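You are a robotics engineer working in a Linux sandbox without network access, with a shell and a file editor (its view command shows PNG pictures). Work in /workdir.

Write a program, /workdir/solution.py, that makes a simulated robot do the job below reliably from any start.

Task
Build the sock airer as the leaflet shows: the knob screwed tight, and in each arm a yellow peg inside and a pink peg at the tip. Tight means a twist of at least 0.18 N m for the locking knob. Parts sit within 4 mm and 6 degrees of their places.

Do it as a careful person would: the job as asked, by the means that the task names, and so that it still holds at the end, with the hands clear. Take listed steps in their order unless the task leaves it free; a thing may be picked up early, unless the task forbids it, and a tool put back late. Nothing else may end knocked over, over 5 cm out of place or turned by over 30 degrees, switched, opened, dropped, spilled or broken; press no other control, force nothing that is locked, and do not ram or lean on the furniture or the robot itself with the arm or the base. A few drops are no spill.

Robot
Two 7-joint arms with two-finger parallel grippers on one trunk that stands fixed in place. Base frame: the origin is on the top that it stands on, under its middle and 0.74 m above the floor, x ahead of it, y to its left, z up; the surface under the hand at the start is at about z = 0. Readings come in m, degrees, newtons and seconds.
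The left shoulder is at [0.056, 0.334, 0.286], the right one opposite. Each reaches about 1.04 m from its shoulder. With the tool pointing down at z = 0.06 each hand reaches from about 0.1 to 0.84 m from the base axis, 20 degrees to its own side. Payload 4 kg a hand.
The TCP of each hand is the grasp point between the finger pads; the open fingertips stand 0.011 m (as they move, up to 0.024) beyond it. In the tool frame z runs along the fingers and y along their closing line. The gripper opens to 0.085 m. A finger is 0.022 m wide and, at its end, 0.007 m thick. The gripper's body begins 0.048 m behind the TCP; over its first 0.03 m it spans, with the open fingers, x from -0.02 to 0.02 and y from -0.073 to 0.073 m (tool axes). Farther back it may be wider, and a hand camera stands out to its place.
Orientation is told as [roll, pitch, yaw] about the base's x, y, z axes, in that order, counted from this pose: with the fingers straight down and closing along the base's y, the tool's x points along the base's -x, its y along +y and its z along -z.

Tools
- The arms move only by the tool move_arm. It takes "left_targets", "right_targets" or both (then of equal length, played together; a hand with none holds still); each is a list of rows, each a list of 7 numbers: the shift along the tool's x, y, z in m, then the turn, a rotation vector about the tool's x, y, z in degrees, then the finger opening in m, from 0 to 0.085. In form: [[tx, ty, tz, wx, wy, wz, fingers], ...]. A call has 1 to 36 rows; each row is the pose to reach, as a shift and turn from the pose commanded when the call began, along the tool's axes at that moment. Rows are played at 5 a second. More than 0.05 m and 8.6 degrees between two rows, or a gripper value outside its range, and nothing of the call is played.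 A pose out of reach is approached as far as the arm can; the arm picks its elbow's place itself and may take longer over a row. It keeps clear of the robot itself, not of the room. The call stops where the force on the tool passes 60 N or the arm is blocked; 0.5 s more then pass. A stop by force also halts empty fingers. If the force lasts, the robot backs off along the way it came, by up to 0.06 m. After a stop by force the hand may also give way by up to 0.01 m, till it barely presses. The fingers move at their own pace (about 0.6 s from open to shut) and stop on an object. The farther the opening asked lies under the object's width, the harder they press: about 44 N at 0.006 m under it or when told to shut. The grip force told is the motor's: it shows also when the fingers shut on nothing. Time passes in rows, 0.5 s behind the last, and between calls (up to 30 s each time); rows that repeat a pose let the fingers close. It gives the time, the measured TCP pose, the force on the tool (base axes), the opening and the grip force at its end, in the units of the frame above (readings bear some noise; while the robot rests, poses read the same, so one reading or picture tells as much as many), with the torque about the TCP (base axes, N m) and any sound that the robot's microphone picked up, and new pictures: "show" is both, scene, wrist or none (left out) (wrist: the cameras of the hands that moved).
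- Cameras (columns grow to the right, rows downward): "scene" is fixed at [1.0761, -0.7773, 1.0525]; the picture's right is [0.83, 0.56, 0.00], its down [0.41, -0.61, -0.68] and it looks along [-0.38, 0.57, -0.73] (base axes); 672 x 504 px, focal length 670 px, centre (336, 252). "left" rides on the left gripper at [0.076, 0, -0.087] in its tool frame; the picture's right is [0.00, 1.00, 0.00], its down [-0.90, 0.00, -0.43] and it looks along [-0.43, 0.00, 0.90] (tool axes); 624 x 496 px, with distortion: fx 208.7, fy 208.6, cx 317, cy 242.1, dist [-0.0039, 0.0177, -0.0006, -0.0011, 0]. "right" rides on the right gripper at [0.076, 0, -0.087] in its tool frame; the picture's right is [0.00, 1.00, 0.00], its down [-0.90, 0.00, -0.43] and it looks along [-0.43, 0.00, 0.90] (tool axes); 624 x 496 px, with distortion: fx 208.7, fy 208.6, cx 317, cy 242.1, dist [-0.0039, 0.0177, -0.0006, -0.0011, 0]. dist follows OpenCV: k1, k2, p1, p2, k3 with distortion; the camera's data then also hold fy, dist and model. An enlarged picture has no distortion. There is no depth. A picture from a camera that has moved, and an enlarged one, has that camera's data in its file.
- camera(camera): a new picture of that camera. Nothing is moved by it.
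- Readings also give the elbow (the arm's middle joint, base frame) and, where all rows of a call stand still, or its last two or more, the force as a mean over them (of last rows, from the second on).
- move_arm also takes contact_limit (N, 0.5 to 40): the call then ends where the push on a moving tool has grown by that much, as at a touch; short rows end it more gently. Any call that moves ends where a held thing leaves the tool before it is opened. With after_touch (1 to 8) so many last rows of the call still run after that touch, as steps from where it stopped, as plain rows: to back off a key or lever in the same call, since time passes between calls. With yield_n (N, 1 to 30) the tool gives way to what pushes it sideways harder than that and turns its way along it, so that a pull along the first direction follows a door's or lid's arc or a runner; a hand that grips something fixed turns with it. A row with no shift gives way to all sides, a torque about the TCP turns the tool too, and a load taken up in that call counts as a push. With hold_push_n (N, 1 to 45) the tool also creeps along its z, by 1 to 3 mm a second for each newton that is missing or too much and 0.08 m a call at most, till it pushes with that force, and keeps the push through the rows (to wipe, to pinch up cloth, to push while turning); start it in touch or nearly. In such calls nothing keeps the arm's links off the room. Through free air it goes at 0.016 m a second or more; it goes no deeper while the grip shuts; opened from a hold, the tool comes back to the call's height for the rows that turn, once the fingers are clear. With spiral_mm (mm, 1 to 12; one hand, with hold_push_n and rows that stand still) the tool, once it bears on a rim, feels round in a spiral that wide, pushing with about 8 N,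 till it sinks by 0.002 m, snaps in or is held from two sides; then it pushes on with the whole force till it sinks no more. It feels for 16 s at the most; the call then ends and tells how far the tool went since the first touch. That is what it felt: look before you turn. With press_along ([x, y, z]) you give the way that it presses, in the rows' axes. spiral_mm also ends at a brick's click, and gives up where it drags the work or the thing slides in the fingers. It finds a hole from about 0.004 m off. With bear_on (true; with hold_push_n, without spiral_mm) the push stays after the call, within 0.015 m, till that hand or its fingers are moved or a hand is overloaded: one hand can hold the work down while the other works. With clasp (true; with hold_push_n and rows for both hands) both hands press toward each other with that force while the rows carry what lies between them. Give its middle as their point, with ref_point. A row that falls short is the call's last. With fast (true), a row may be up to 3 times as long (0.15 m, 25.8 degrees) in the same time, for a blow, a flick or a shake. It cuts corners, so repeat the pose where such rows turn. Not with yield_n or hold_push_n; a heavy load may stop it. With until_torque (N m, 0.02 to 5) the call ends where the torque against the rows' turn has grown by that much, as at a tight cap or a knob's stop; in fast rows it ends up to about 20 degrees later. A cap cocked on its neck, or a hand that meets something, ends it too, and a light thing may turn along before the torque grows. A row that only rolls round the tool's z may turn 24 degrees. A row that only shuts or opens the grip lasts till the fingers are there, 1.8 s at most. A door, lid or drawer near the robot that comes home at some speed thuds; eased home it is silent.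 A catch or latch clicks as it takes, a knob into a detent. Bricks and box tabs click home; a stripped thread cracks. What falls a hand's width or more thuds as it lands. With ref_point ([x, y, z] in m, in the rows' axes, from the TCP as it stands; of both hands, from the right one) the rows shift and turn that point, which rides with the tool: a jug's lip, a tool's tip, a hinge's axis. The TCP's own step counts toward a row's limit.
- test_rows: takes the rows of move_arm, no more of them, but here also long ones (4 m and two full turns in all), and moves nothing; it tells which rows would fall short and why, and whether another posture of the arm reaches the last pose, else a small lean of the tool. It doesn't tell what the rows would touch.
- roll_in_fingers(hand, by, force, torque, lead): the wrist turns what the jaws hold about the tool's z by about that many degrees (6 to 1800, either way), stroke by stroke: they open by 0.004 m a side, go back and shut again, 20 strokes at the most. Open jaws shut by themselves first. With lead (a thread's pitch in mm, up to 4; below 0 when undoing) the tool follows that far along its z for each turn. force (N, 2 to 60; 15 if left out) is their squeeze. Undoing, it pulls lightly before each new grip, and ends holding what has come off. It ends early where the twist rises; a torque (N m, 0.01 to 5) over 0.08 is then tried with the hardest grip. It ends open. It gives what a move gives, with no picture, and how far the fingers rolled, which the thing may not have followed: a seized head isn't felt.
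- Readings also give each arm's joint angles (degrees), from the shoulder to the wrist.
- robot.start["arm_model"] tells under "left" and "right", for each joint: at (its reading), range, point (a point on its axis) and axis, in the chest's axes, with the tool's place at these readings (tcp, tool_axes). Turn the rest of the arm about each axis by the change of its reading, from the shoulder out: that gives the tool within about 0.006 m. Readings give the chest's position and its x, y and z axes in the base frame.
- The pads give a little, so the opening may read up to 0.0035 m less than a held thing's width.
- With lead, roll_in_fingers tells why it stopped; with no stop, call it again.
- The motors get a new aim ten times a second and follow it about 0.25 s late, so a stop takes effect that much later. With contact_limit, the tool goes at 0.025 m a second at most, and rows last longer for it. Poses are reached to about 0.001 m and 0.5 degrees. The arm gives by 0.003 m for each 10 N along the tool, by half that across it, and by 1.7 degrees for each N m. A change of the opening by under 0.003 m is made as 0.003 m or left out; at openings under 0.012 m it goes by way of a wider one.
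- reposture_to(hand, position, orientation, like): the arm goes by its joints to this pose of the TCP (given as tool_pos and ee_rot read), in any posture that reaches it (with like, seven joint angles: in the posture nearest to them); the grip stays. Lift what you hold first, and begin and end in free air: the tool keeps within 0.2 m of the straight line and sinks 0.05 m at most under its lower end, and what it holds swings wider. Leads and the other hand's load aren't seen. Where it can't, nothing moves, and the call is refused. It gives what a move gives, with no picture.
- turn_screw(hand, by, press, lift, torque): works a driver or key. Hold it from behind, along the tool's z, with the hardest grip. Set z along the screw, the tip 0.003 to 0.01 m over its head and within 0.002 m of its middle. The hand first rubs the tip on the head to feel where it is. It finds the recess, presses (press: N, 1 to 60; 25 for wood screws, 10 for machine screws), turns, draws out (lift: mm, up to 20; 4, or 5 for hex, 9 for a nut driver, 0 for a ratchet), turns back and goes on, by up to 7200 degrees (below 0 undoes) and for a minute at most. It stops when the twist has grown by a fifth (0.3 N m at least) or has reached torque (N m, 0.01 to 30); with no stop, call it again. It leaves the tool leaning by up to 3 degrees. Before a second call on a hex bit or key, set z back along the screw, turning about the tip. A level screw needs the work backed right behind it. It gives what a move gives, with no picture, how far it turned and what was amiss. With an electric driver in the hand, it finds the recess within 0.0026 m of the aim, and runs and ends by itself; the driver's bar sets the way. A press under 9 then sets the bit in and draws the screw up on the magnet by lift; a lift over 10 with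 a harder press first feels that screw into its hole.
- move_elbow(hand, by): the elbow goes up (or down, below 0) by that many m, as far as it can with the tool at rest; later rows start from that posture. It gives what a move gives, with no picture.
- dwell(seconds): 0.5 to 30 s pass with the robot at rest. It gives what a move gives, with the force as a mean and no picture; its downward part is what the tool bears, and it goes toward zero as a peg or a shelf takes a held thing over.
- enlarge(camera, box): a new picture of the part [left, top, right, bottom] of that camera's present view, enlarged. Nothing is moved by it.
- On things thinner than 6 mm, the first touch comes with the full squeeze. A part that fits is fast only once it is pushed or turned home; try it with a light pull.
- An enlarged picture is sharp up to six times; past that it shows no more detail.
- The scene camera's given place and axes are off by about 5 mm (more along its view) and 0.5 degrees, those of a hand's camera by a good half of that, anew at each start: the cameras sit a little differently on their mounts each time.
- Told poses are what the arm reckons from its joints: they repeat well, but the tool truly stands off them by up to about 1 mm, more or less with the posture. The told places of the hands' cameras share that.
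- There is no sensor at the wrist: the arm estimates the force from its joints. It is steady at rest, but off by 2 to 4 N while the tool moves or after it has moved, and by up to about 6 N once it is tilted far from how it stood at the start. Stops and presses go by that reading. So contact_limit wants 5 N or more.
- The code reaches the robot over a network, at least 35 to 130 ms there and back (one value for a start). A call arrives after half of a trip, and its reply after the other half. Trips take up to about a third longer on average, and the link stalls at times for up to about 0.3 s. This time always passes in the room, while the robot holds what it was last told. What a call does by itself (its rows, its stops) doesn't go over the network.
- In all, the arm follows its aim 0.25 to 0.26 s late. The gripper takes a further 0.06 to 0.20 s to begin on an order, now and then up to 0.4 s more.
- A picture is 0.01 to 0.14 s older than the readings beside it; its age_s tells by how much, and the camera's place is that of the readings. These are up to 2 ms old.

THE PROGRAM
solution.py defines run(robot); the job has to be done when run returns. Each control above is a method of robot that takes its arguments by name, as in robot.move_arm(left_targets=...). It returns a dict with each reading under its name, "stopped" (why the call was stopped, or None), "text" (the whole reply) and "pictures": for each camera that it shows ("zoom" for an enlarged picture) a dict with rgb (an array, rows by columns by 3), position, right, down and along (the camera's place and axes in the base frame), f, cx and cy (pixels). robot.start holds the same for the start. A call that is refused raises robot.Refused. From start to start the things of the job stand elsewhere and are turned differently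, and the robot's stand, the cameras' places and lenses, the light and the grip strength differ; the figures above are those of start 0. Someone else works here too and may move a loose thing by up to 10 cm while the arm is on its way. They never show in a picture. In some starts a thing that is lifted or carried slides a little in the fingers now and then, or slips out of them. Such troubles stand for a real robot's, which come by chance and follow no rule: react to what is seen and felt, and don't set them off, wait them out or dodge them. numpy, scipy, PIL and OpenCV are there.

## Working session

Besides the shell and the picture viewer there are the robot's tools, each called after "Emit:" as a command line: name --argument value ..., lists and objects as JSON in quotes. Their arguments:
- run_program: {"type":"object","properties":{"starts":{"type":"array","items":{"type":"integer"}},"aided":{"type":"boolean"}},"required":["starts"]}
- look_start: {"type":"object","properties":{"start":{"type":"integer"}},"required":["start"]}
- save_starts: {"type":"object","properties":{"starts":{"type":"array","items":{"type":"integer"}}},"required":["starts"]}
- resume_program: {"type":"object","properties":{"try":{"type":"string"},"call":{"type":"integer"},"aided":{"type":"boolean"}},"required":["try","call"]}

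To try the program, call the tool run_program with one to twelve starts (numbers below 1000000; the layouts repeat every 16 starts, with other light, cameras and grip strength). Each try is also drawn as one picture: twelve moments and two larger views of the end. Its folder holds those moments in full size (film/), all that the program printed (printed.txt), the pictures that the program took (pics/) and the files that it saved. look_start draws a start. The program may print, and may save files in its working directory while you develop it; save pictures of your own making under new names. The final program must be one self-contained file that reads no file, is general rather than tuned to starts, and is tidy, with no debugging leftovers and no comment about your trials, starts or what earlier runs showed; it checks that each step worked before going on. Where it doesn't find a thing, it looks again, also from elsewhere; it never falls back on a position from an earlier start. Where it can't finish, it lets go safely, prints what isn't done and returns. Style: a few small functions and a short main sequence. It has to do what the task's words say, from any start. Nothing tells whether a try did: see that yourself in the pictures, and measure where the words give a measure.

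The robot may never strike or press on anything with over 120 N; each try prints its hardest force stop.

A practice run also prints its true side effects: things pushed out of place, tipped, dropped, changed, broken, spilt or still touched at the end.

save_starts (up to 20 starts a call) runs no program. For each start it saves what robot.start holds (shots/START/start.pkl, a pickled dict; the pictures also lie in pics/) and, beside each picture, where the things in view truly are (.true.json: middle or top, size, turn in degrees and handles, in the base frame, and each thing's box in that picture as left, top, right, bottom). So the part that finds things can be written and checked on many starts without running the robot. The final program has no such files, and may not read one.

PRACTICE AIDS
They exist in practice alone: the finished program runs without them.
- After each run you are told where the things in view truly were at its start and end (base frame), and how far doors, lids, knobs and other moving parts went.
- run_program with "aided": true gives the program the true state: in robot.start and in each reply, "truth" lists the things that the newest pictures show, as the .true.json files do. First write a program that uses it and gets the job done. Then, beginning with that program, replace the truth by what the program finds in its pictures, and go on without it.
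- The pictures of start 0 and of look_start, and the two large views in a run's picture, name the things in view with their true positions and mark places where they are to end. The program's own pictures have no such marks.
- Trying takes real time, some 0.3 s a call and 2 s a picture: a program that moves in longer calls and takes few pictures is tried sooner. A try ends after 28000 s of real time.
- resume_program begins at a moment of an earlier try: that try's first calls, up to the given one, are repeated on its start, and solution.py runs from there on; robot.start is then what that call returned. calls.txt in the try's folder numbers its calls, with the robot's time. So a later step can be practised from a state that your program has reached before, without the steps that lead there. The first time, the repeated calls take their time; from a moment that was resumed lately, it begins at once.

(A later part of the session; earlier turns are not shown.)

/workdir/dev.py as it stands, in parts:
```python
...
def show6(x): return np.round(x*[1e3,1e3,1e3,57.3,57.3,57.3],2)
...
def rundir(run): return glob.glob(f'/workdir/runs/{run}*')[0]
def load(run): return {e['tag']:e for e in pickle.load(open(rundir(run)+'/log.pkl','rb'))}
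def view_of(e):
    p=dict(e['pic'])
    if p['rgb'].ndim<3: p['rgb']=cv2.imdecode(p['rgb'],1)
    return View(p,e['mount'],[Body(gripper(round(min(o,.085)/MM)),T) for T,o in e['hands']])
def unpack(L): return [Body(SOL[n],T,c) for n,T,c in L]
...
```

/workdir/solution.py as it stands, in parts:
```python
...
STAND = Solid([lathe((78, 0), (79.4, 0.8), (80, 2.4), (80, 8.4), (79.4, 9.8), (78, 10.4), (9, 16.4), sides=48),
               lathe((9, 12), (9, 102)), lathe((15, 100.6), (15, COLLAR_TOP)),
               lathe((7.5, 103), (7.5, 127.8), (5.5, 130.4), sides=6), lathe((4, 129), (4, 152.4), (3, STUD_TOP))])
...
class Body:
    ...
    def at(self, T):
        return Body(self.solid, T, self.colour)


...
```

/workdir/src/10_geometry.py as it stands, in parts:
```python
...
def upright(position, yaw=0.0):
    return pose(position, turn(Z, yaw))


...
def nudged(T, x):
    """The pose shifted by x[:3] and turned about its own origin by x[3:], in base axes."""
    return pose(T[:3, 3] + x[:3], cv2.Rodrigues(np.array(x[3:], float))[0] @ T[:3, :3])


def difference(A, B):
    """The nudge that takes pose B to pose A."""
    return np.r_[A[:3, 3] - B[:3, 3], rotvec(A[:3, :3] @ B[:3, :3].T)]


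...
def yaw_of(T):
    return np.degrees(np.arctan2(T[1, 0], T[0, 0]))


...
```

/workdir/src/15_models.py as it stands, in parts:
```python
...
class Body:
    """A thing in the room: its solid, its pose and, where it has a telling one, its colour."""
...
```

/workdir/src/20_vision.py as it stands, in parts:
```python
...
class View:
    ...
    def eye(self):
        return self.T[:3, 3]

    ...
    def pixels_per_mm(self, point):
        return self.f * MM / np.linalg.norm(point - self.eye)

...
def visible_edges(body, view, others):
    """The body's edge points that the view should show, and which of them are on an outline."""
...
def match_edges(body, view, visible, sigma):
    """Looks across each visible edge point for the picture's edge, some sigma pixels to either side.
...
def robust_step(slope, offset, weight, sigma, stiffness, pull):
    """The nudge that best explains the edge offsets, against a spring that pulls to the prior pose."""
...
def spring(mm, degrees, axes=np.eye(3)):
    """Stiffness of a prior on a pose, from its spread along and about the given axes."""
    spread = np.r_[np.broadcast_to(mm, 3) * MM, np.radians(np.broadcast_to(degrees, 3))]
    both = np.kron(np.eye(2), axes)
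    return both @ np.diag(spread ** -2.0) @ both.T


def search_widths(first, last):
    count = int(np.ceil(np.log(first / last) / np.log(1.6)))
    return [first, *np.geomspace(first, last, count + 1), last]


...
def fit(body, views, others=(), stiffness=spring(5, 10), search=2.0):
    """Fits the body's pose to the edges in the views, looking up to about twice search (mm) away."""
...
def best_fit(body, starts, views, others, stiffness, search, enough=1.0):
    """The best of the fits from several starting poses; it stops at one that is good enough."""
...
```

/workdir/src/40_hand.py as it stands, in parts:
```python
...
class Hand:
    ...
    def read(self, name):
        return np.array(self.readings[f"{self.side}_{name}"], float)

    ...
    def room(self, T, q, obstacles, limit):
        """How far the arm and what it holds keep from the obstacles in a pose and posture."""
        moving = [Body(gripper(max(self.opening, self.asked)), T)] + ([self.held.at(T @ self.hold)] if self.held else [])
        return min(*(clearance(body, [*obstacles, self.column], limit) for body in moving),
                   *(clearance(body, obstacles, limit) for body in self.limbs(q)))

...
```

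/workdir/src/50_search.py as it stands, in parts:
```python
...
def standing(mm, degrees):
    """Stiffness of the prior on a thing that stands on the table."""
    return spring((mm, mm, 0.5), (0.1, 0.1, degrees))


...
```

View /workdir/tmp/a.png

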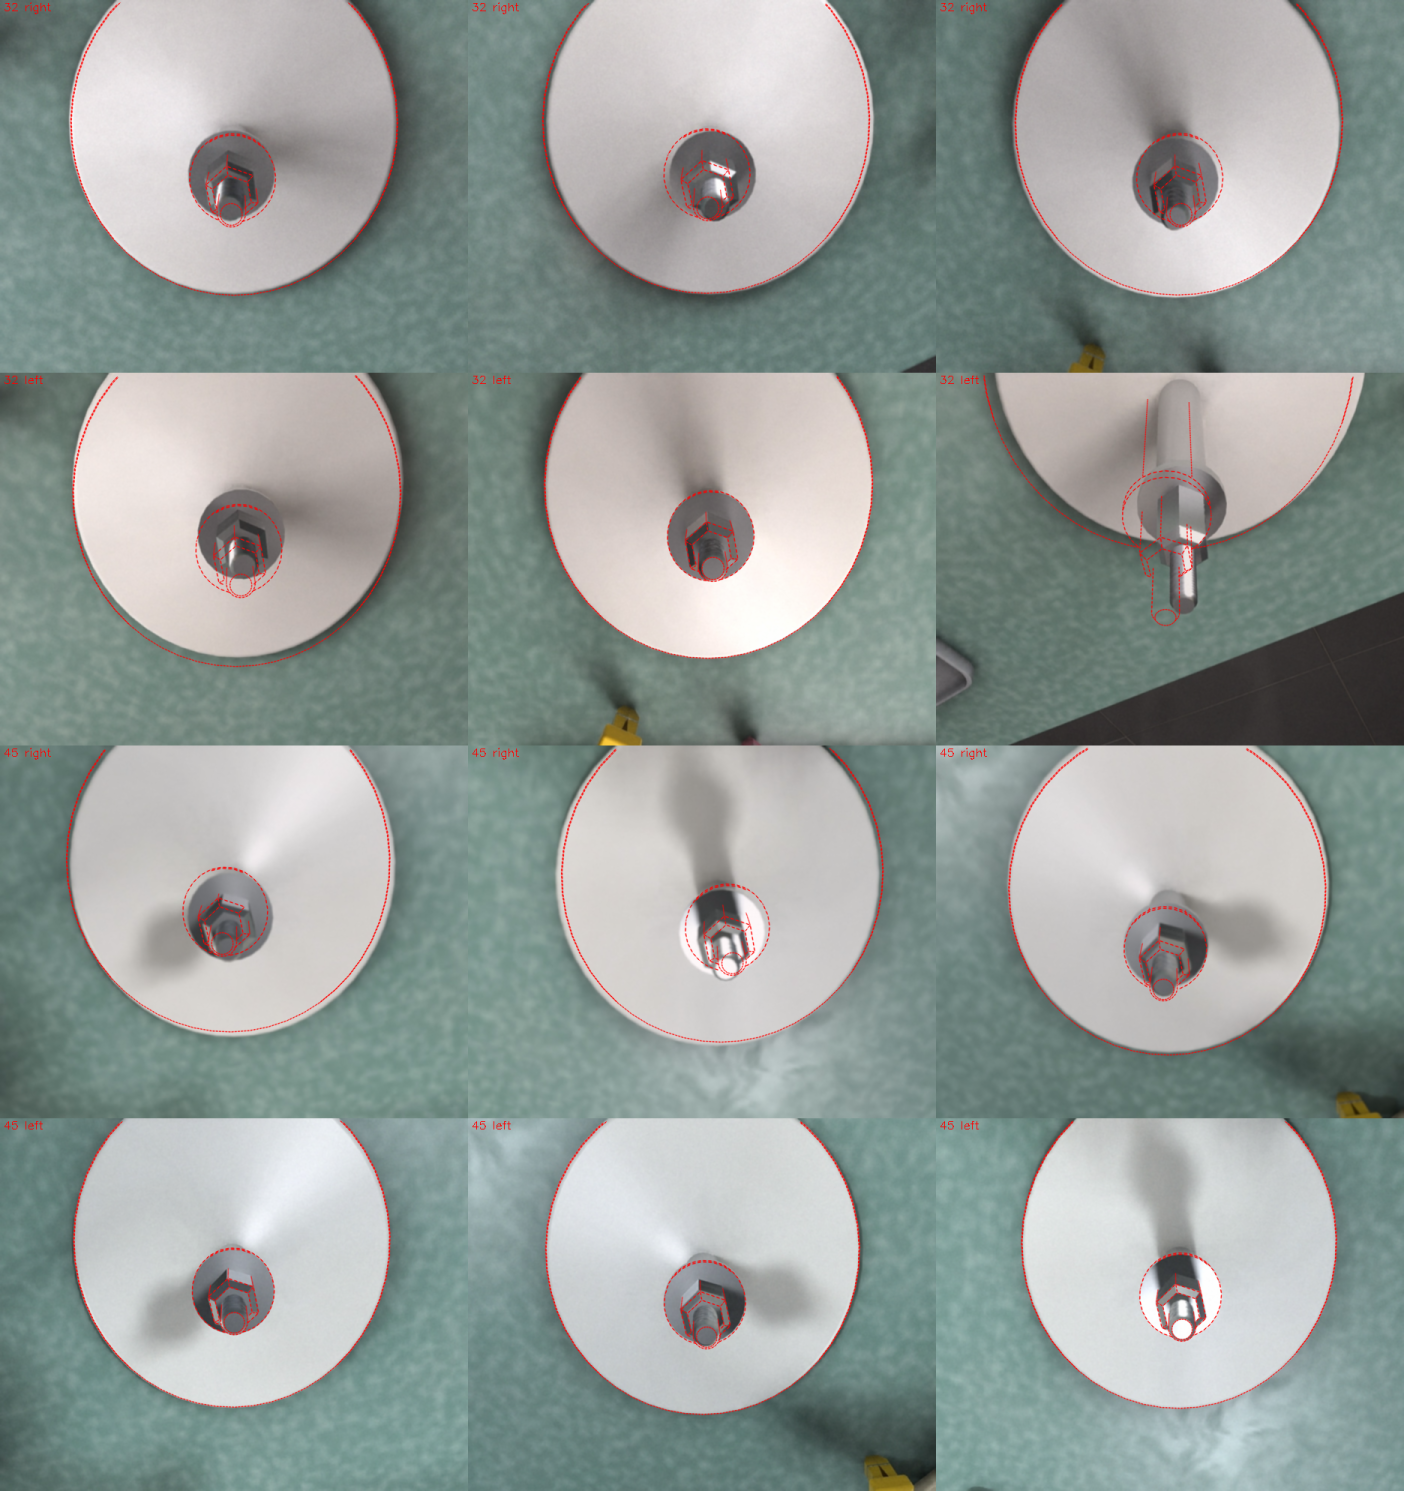

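```bash
cd /workdir && python3 - <<'EOF'
import glob,json
for f in sorted(glob.glob('/workdir/shots/*/**/*scene*.true.json',recursive=True)):
    d=json.load(open(f)); d=d if isinstance(d,list) else d['things']
    print(f.split('/')[3],[t['centre'] for t in d if 'stand' in t['name']],end='; ')
EOF
cat > tmp/t15.py <<'EOF'
exec(open('/workdir/dev.py').read())
TRUE={33:110,36:-46,40:-121,39:-164,41:-61,42:21,43:-84,44:137,45:15,46:107,32:-172,34:-117}
def on_table(T): return upright(T[:3,3]*[1,1,0],yaw_of(T))
def calibrate(body, views, stiffness):
    mount, moved = np.eye(4), body.at(body.T)
    both = np.block([[stiffness, np.zeros((6, 6))], [np.zeros((6, 6)), spring(4, 0.3)]])
    for width in search_widths(W, 0.25):
        columns = []
        for view in views:
            view.T = view.told @ mount
            sigma = max(width * view.pixels_per_mm(moved.middle), 1.2)
            m = match_edges(moved, view, visible_edges(moved, view, ()), sigma)
            R, lever = view.told[:3, :3], np.cross(np.eye(3), view.eye - moved.T[:3, 3])
            carried = np.block([[R, lever @ R], [np.zeros((3, 3)), R]])
            columns.append((np.c_[m.slope, -m.slope @ carried], m.offset, m.weight, np.full(len(m.offset), sigma)))
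        x = robust_step(*map(np.concatenate, zip(*columns)), both,
                        np.r_[difference(body.T, moved.T), difference(np.eye(4), mount)])
        moved.T, mount = nudged(moved.T, x[:6]), nudged(mount, x[6:])
    for view in views:
        view.T = view.told @ mount
    return mount, moved.T
W=float(sys.argv[1])
for s in TRUE:
    R=pickle.load(open(rundir(f'012_start{s}')+'/room.pkl','rb'))
    V={'left':[],'right':[]}; st=None
    for e in load(f'012_start{s}').values():
        if e['why'].startswith('calibrate'):
            e['mount']=np.eye(4); V[e['side']].append(view_of(e))
            if st is None: st=[b for b in unpack(e['things']) if b.solid is STAND][0]
    out=[]; t=time.time()
    for side,views in V.items():
        mount,T=calibrate(st.at(on_table(st.T)),views,spring((10,10,0.2),(.05,.05,.1)))
        f0=fit(st.at(T),views,(),standing(.1,.1),0.4)
        hexa=Body(HEXAGON,T); starts=[T@upright((0,0,0),y) for y in range(-30,30,10)]
        f=best_fit(hexa,starts,views,[Body(STUD,T)],standing(1,10),1.0)
        out.append(f"| {T[:3,3]*1e3} {show6(difference(mount,np.eye(4))).round(1)} {f0.score:.2f} {(yaw_of(f.T)-TRUE[s]+30)%60-30:5.1f} ({f.score:.2f})")
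    print(s,*out,round(time.time()-t,1))
EOF
echo; python3 tmp/t15.py 8
```

```text
0 [[0.565, -0.019, 0.077]]; 1 [[0.499, -0.079, 0.077]]; 10 [[0.506, -0.084, 0.077]]; 11 [[0.52, -0.084, 0.077]]; 12 [[0.505, -0.126, 0.077]]; 13 [[0.409, -0.019, 0.077]]; 14 [[0.478, 0.037, 0.077]]; 15 [[0.457, -0.045, 0.077]]; 2 [[0.582, -0.104, 0.077]]; 3 [[0.544, -0.061, 0.077]]; 4 [[0.5, -0.073, 0.077]]; 5 [[0.473, -0.14, 0.077]]; 6 [[0.488, -0.054, 0.077]]; 7 [[0.403, -0.011, 0.077]]; 8 [[0.441, -0.004, 0.077]]; 
33 | [498.2  -79.32  -0.62] [-0.5  1.2  3.1  0.2  0.1 -0.2] 0.81  -0.0 (0.79) | [499.78 -79.62  -0.01] [ 1.3  0.6 -2.6 -0.   0.2 -0. ] 0.83   0.6 (0.82) 1.1
36 | [499.91 -73.7    0.22] [-0.6  0.5 -3.   0.3  0.4 -0.3] 0.81   0.7 (0.85) | [500.24 -72.84   0.01] [3.5 0.4 5.1 0.2 0.  0.2] 0.83   0.1 (0.86) 1.0
40 | [441.38  -4.65  -0.36] [-2.6 -0.1  5.3  0.1 -0.1  0.1] 0.87  -0.4 (0.79) | [440.85  -4.31   0.01] [ 1.8  1.6  2.4  0.1  0.1 -0. ] 0.85  -0.3 (0.79) 1.0
39 | [403.14 -10.51  -0.25] [-2.5  1.7 -2.4 -0.2  0.1  0.1] 0.84   0.3 (0.80) | [405.01 -10.45   0.01] [-0.7 -0.3  1.5 -0.2 -0.1 -0.2] 0.81   0.0 (0.80) 1.1
41 | [447.95  61.29   0.01] [ 0.8 -0.8  2.9  0.3  0.  -0. ] 0.77  -0.8 (0.71) | [448.25  60.66  -0.02] [ 0.1  3.2 -5.5 -0.2 -0.  -0. ] 0.87  -0.4 (0.79) 1.0
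42 | [505.21 -82.26  -0.21] [-1.3  1.6 -0.2  0.3 -0.3  0.3] 0.70  -0.3 (0.64) | [504.91 -83.01   0.  ] [2.1 0.6 3.3 0.  0.  0.2] 0.79  -0.1 (0.74) 0.9
43 | [518.95 -83.29   0.1 ] [ 0.9 -1.   1.2  0.1 -0.4  0.4] 0.75   0.1 (0.69) | [519.42 -84.63  -0.  ] [ 0.6 -0.5 -4.4  0.2 -0.   0.2] 0.78   0.1 (0.82) 0.9
44 | [ 504.86 -126.57   -0.47] [-0.8  1.5 -0.6  0.4  0.3 -0.1] 0.76  -0.3 (0.72) | [ 504.89 -127.38    0.01] [-3.2 -2.8  4.8 -0.1  0.1  0.2] 0.78  -0.6 (0.76) 1.0
45 | [409.53 -17.28  -0.03] [-1.8  1.  -7.6  0.   0.1  0.2] 0.80  -0.5 (0.77) | [409.15 -19.84   0.  ] [-0.  -2.8  0.5  0.2 -0.2 -0.1] 0.81   0.6 (0.78) 1.1
46 | [478.27  36.39  -0.09] [ 1.5 -2.3 -1.8 -0.1 -0.2 -0.1] 0.83  -0.5 (0.78) | [478.51  36.92   0.  ] [-0.1 -1.8  4.2 -0.1 -0.  -0.2] 0.84   0.1 (0.84) 0.9
32 | [565.5  -19.19  -0.41] [-2.8  2.   6.2 -0.1  0.  -0.1] 0.77  -0.6 (0.78) | [565.02 -20.35   0.02] [-0.7 -1.2  4.4  0.2 -0.2  0.1] 0.76   0.0 (0.62) 0.9
34 | [ 580.51 -103.62   -0.68] [-1.4  3.3  1.8  0.1  0.8 -0.4] 0.84  -0.5 (0.74) | [ 581.49 -103.43   -0.01] [ 1.1 -0.7  0.3  0.2  0.2  0.2] 0.88  -0.5 (0.86) 0.9
```

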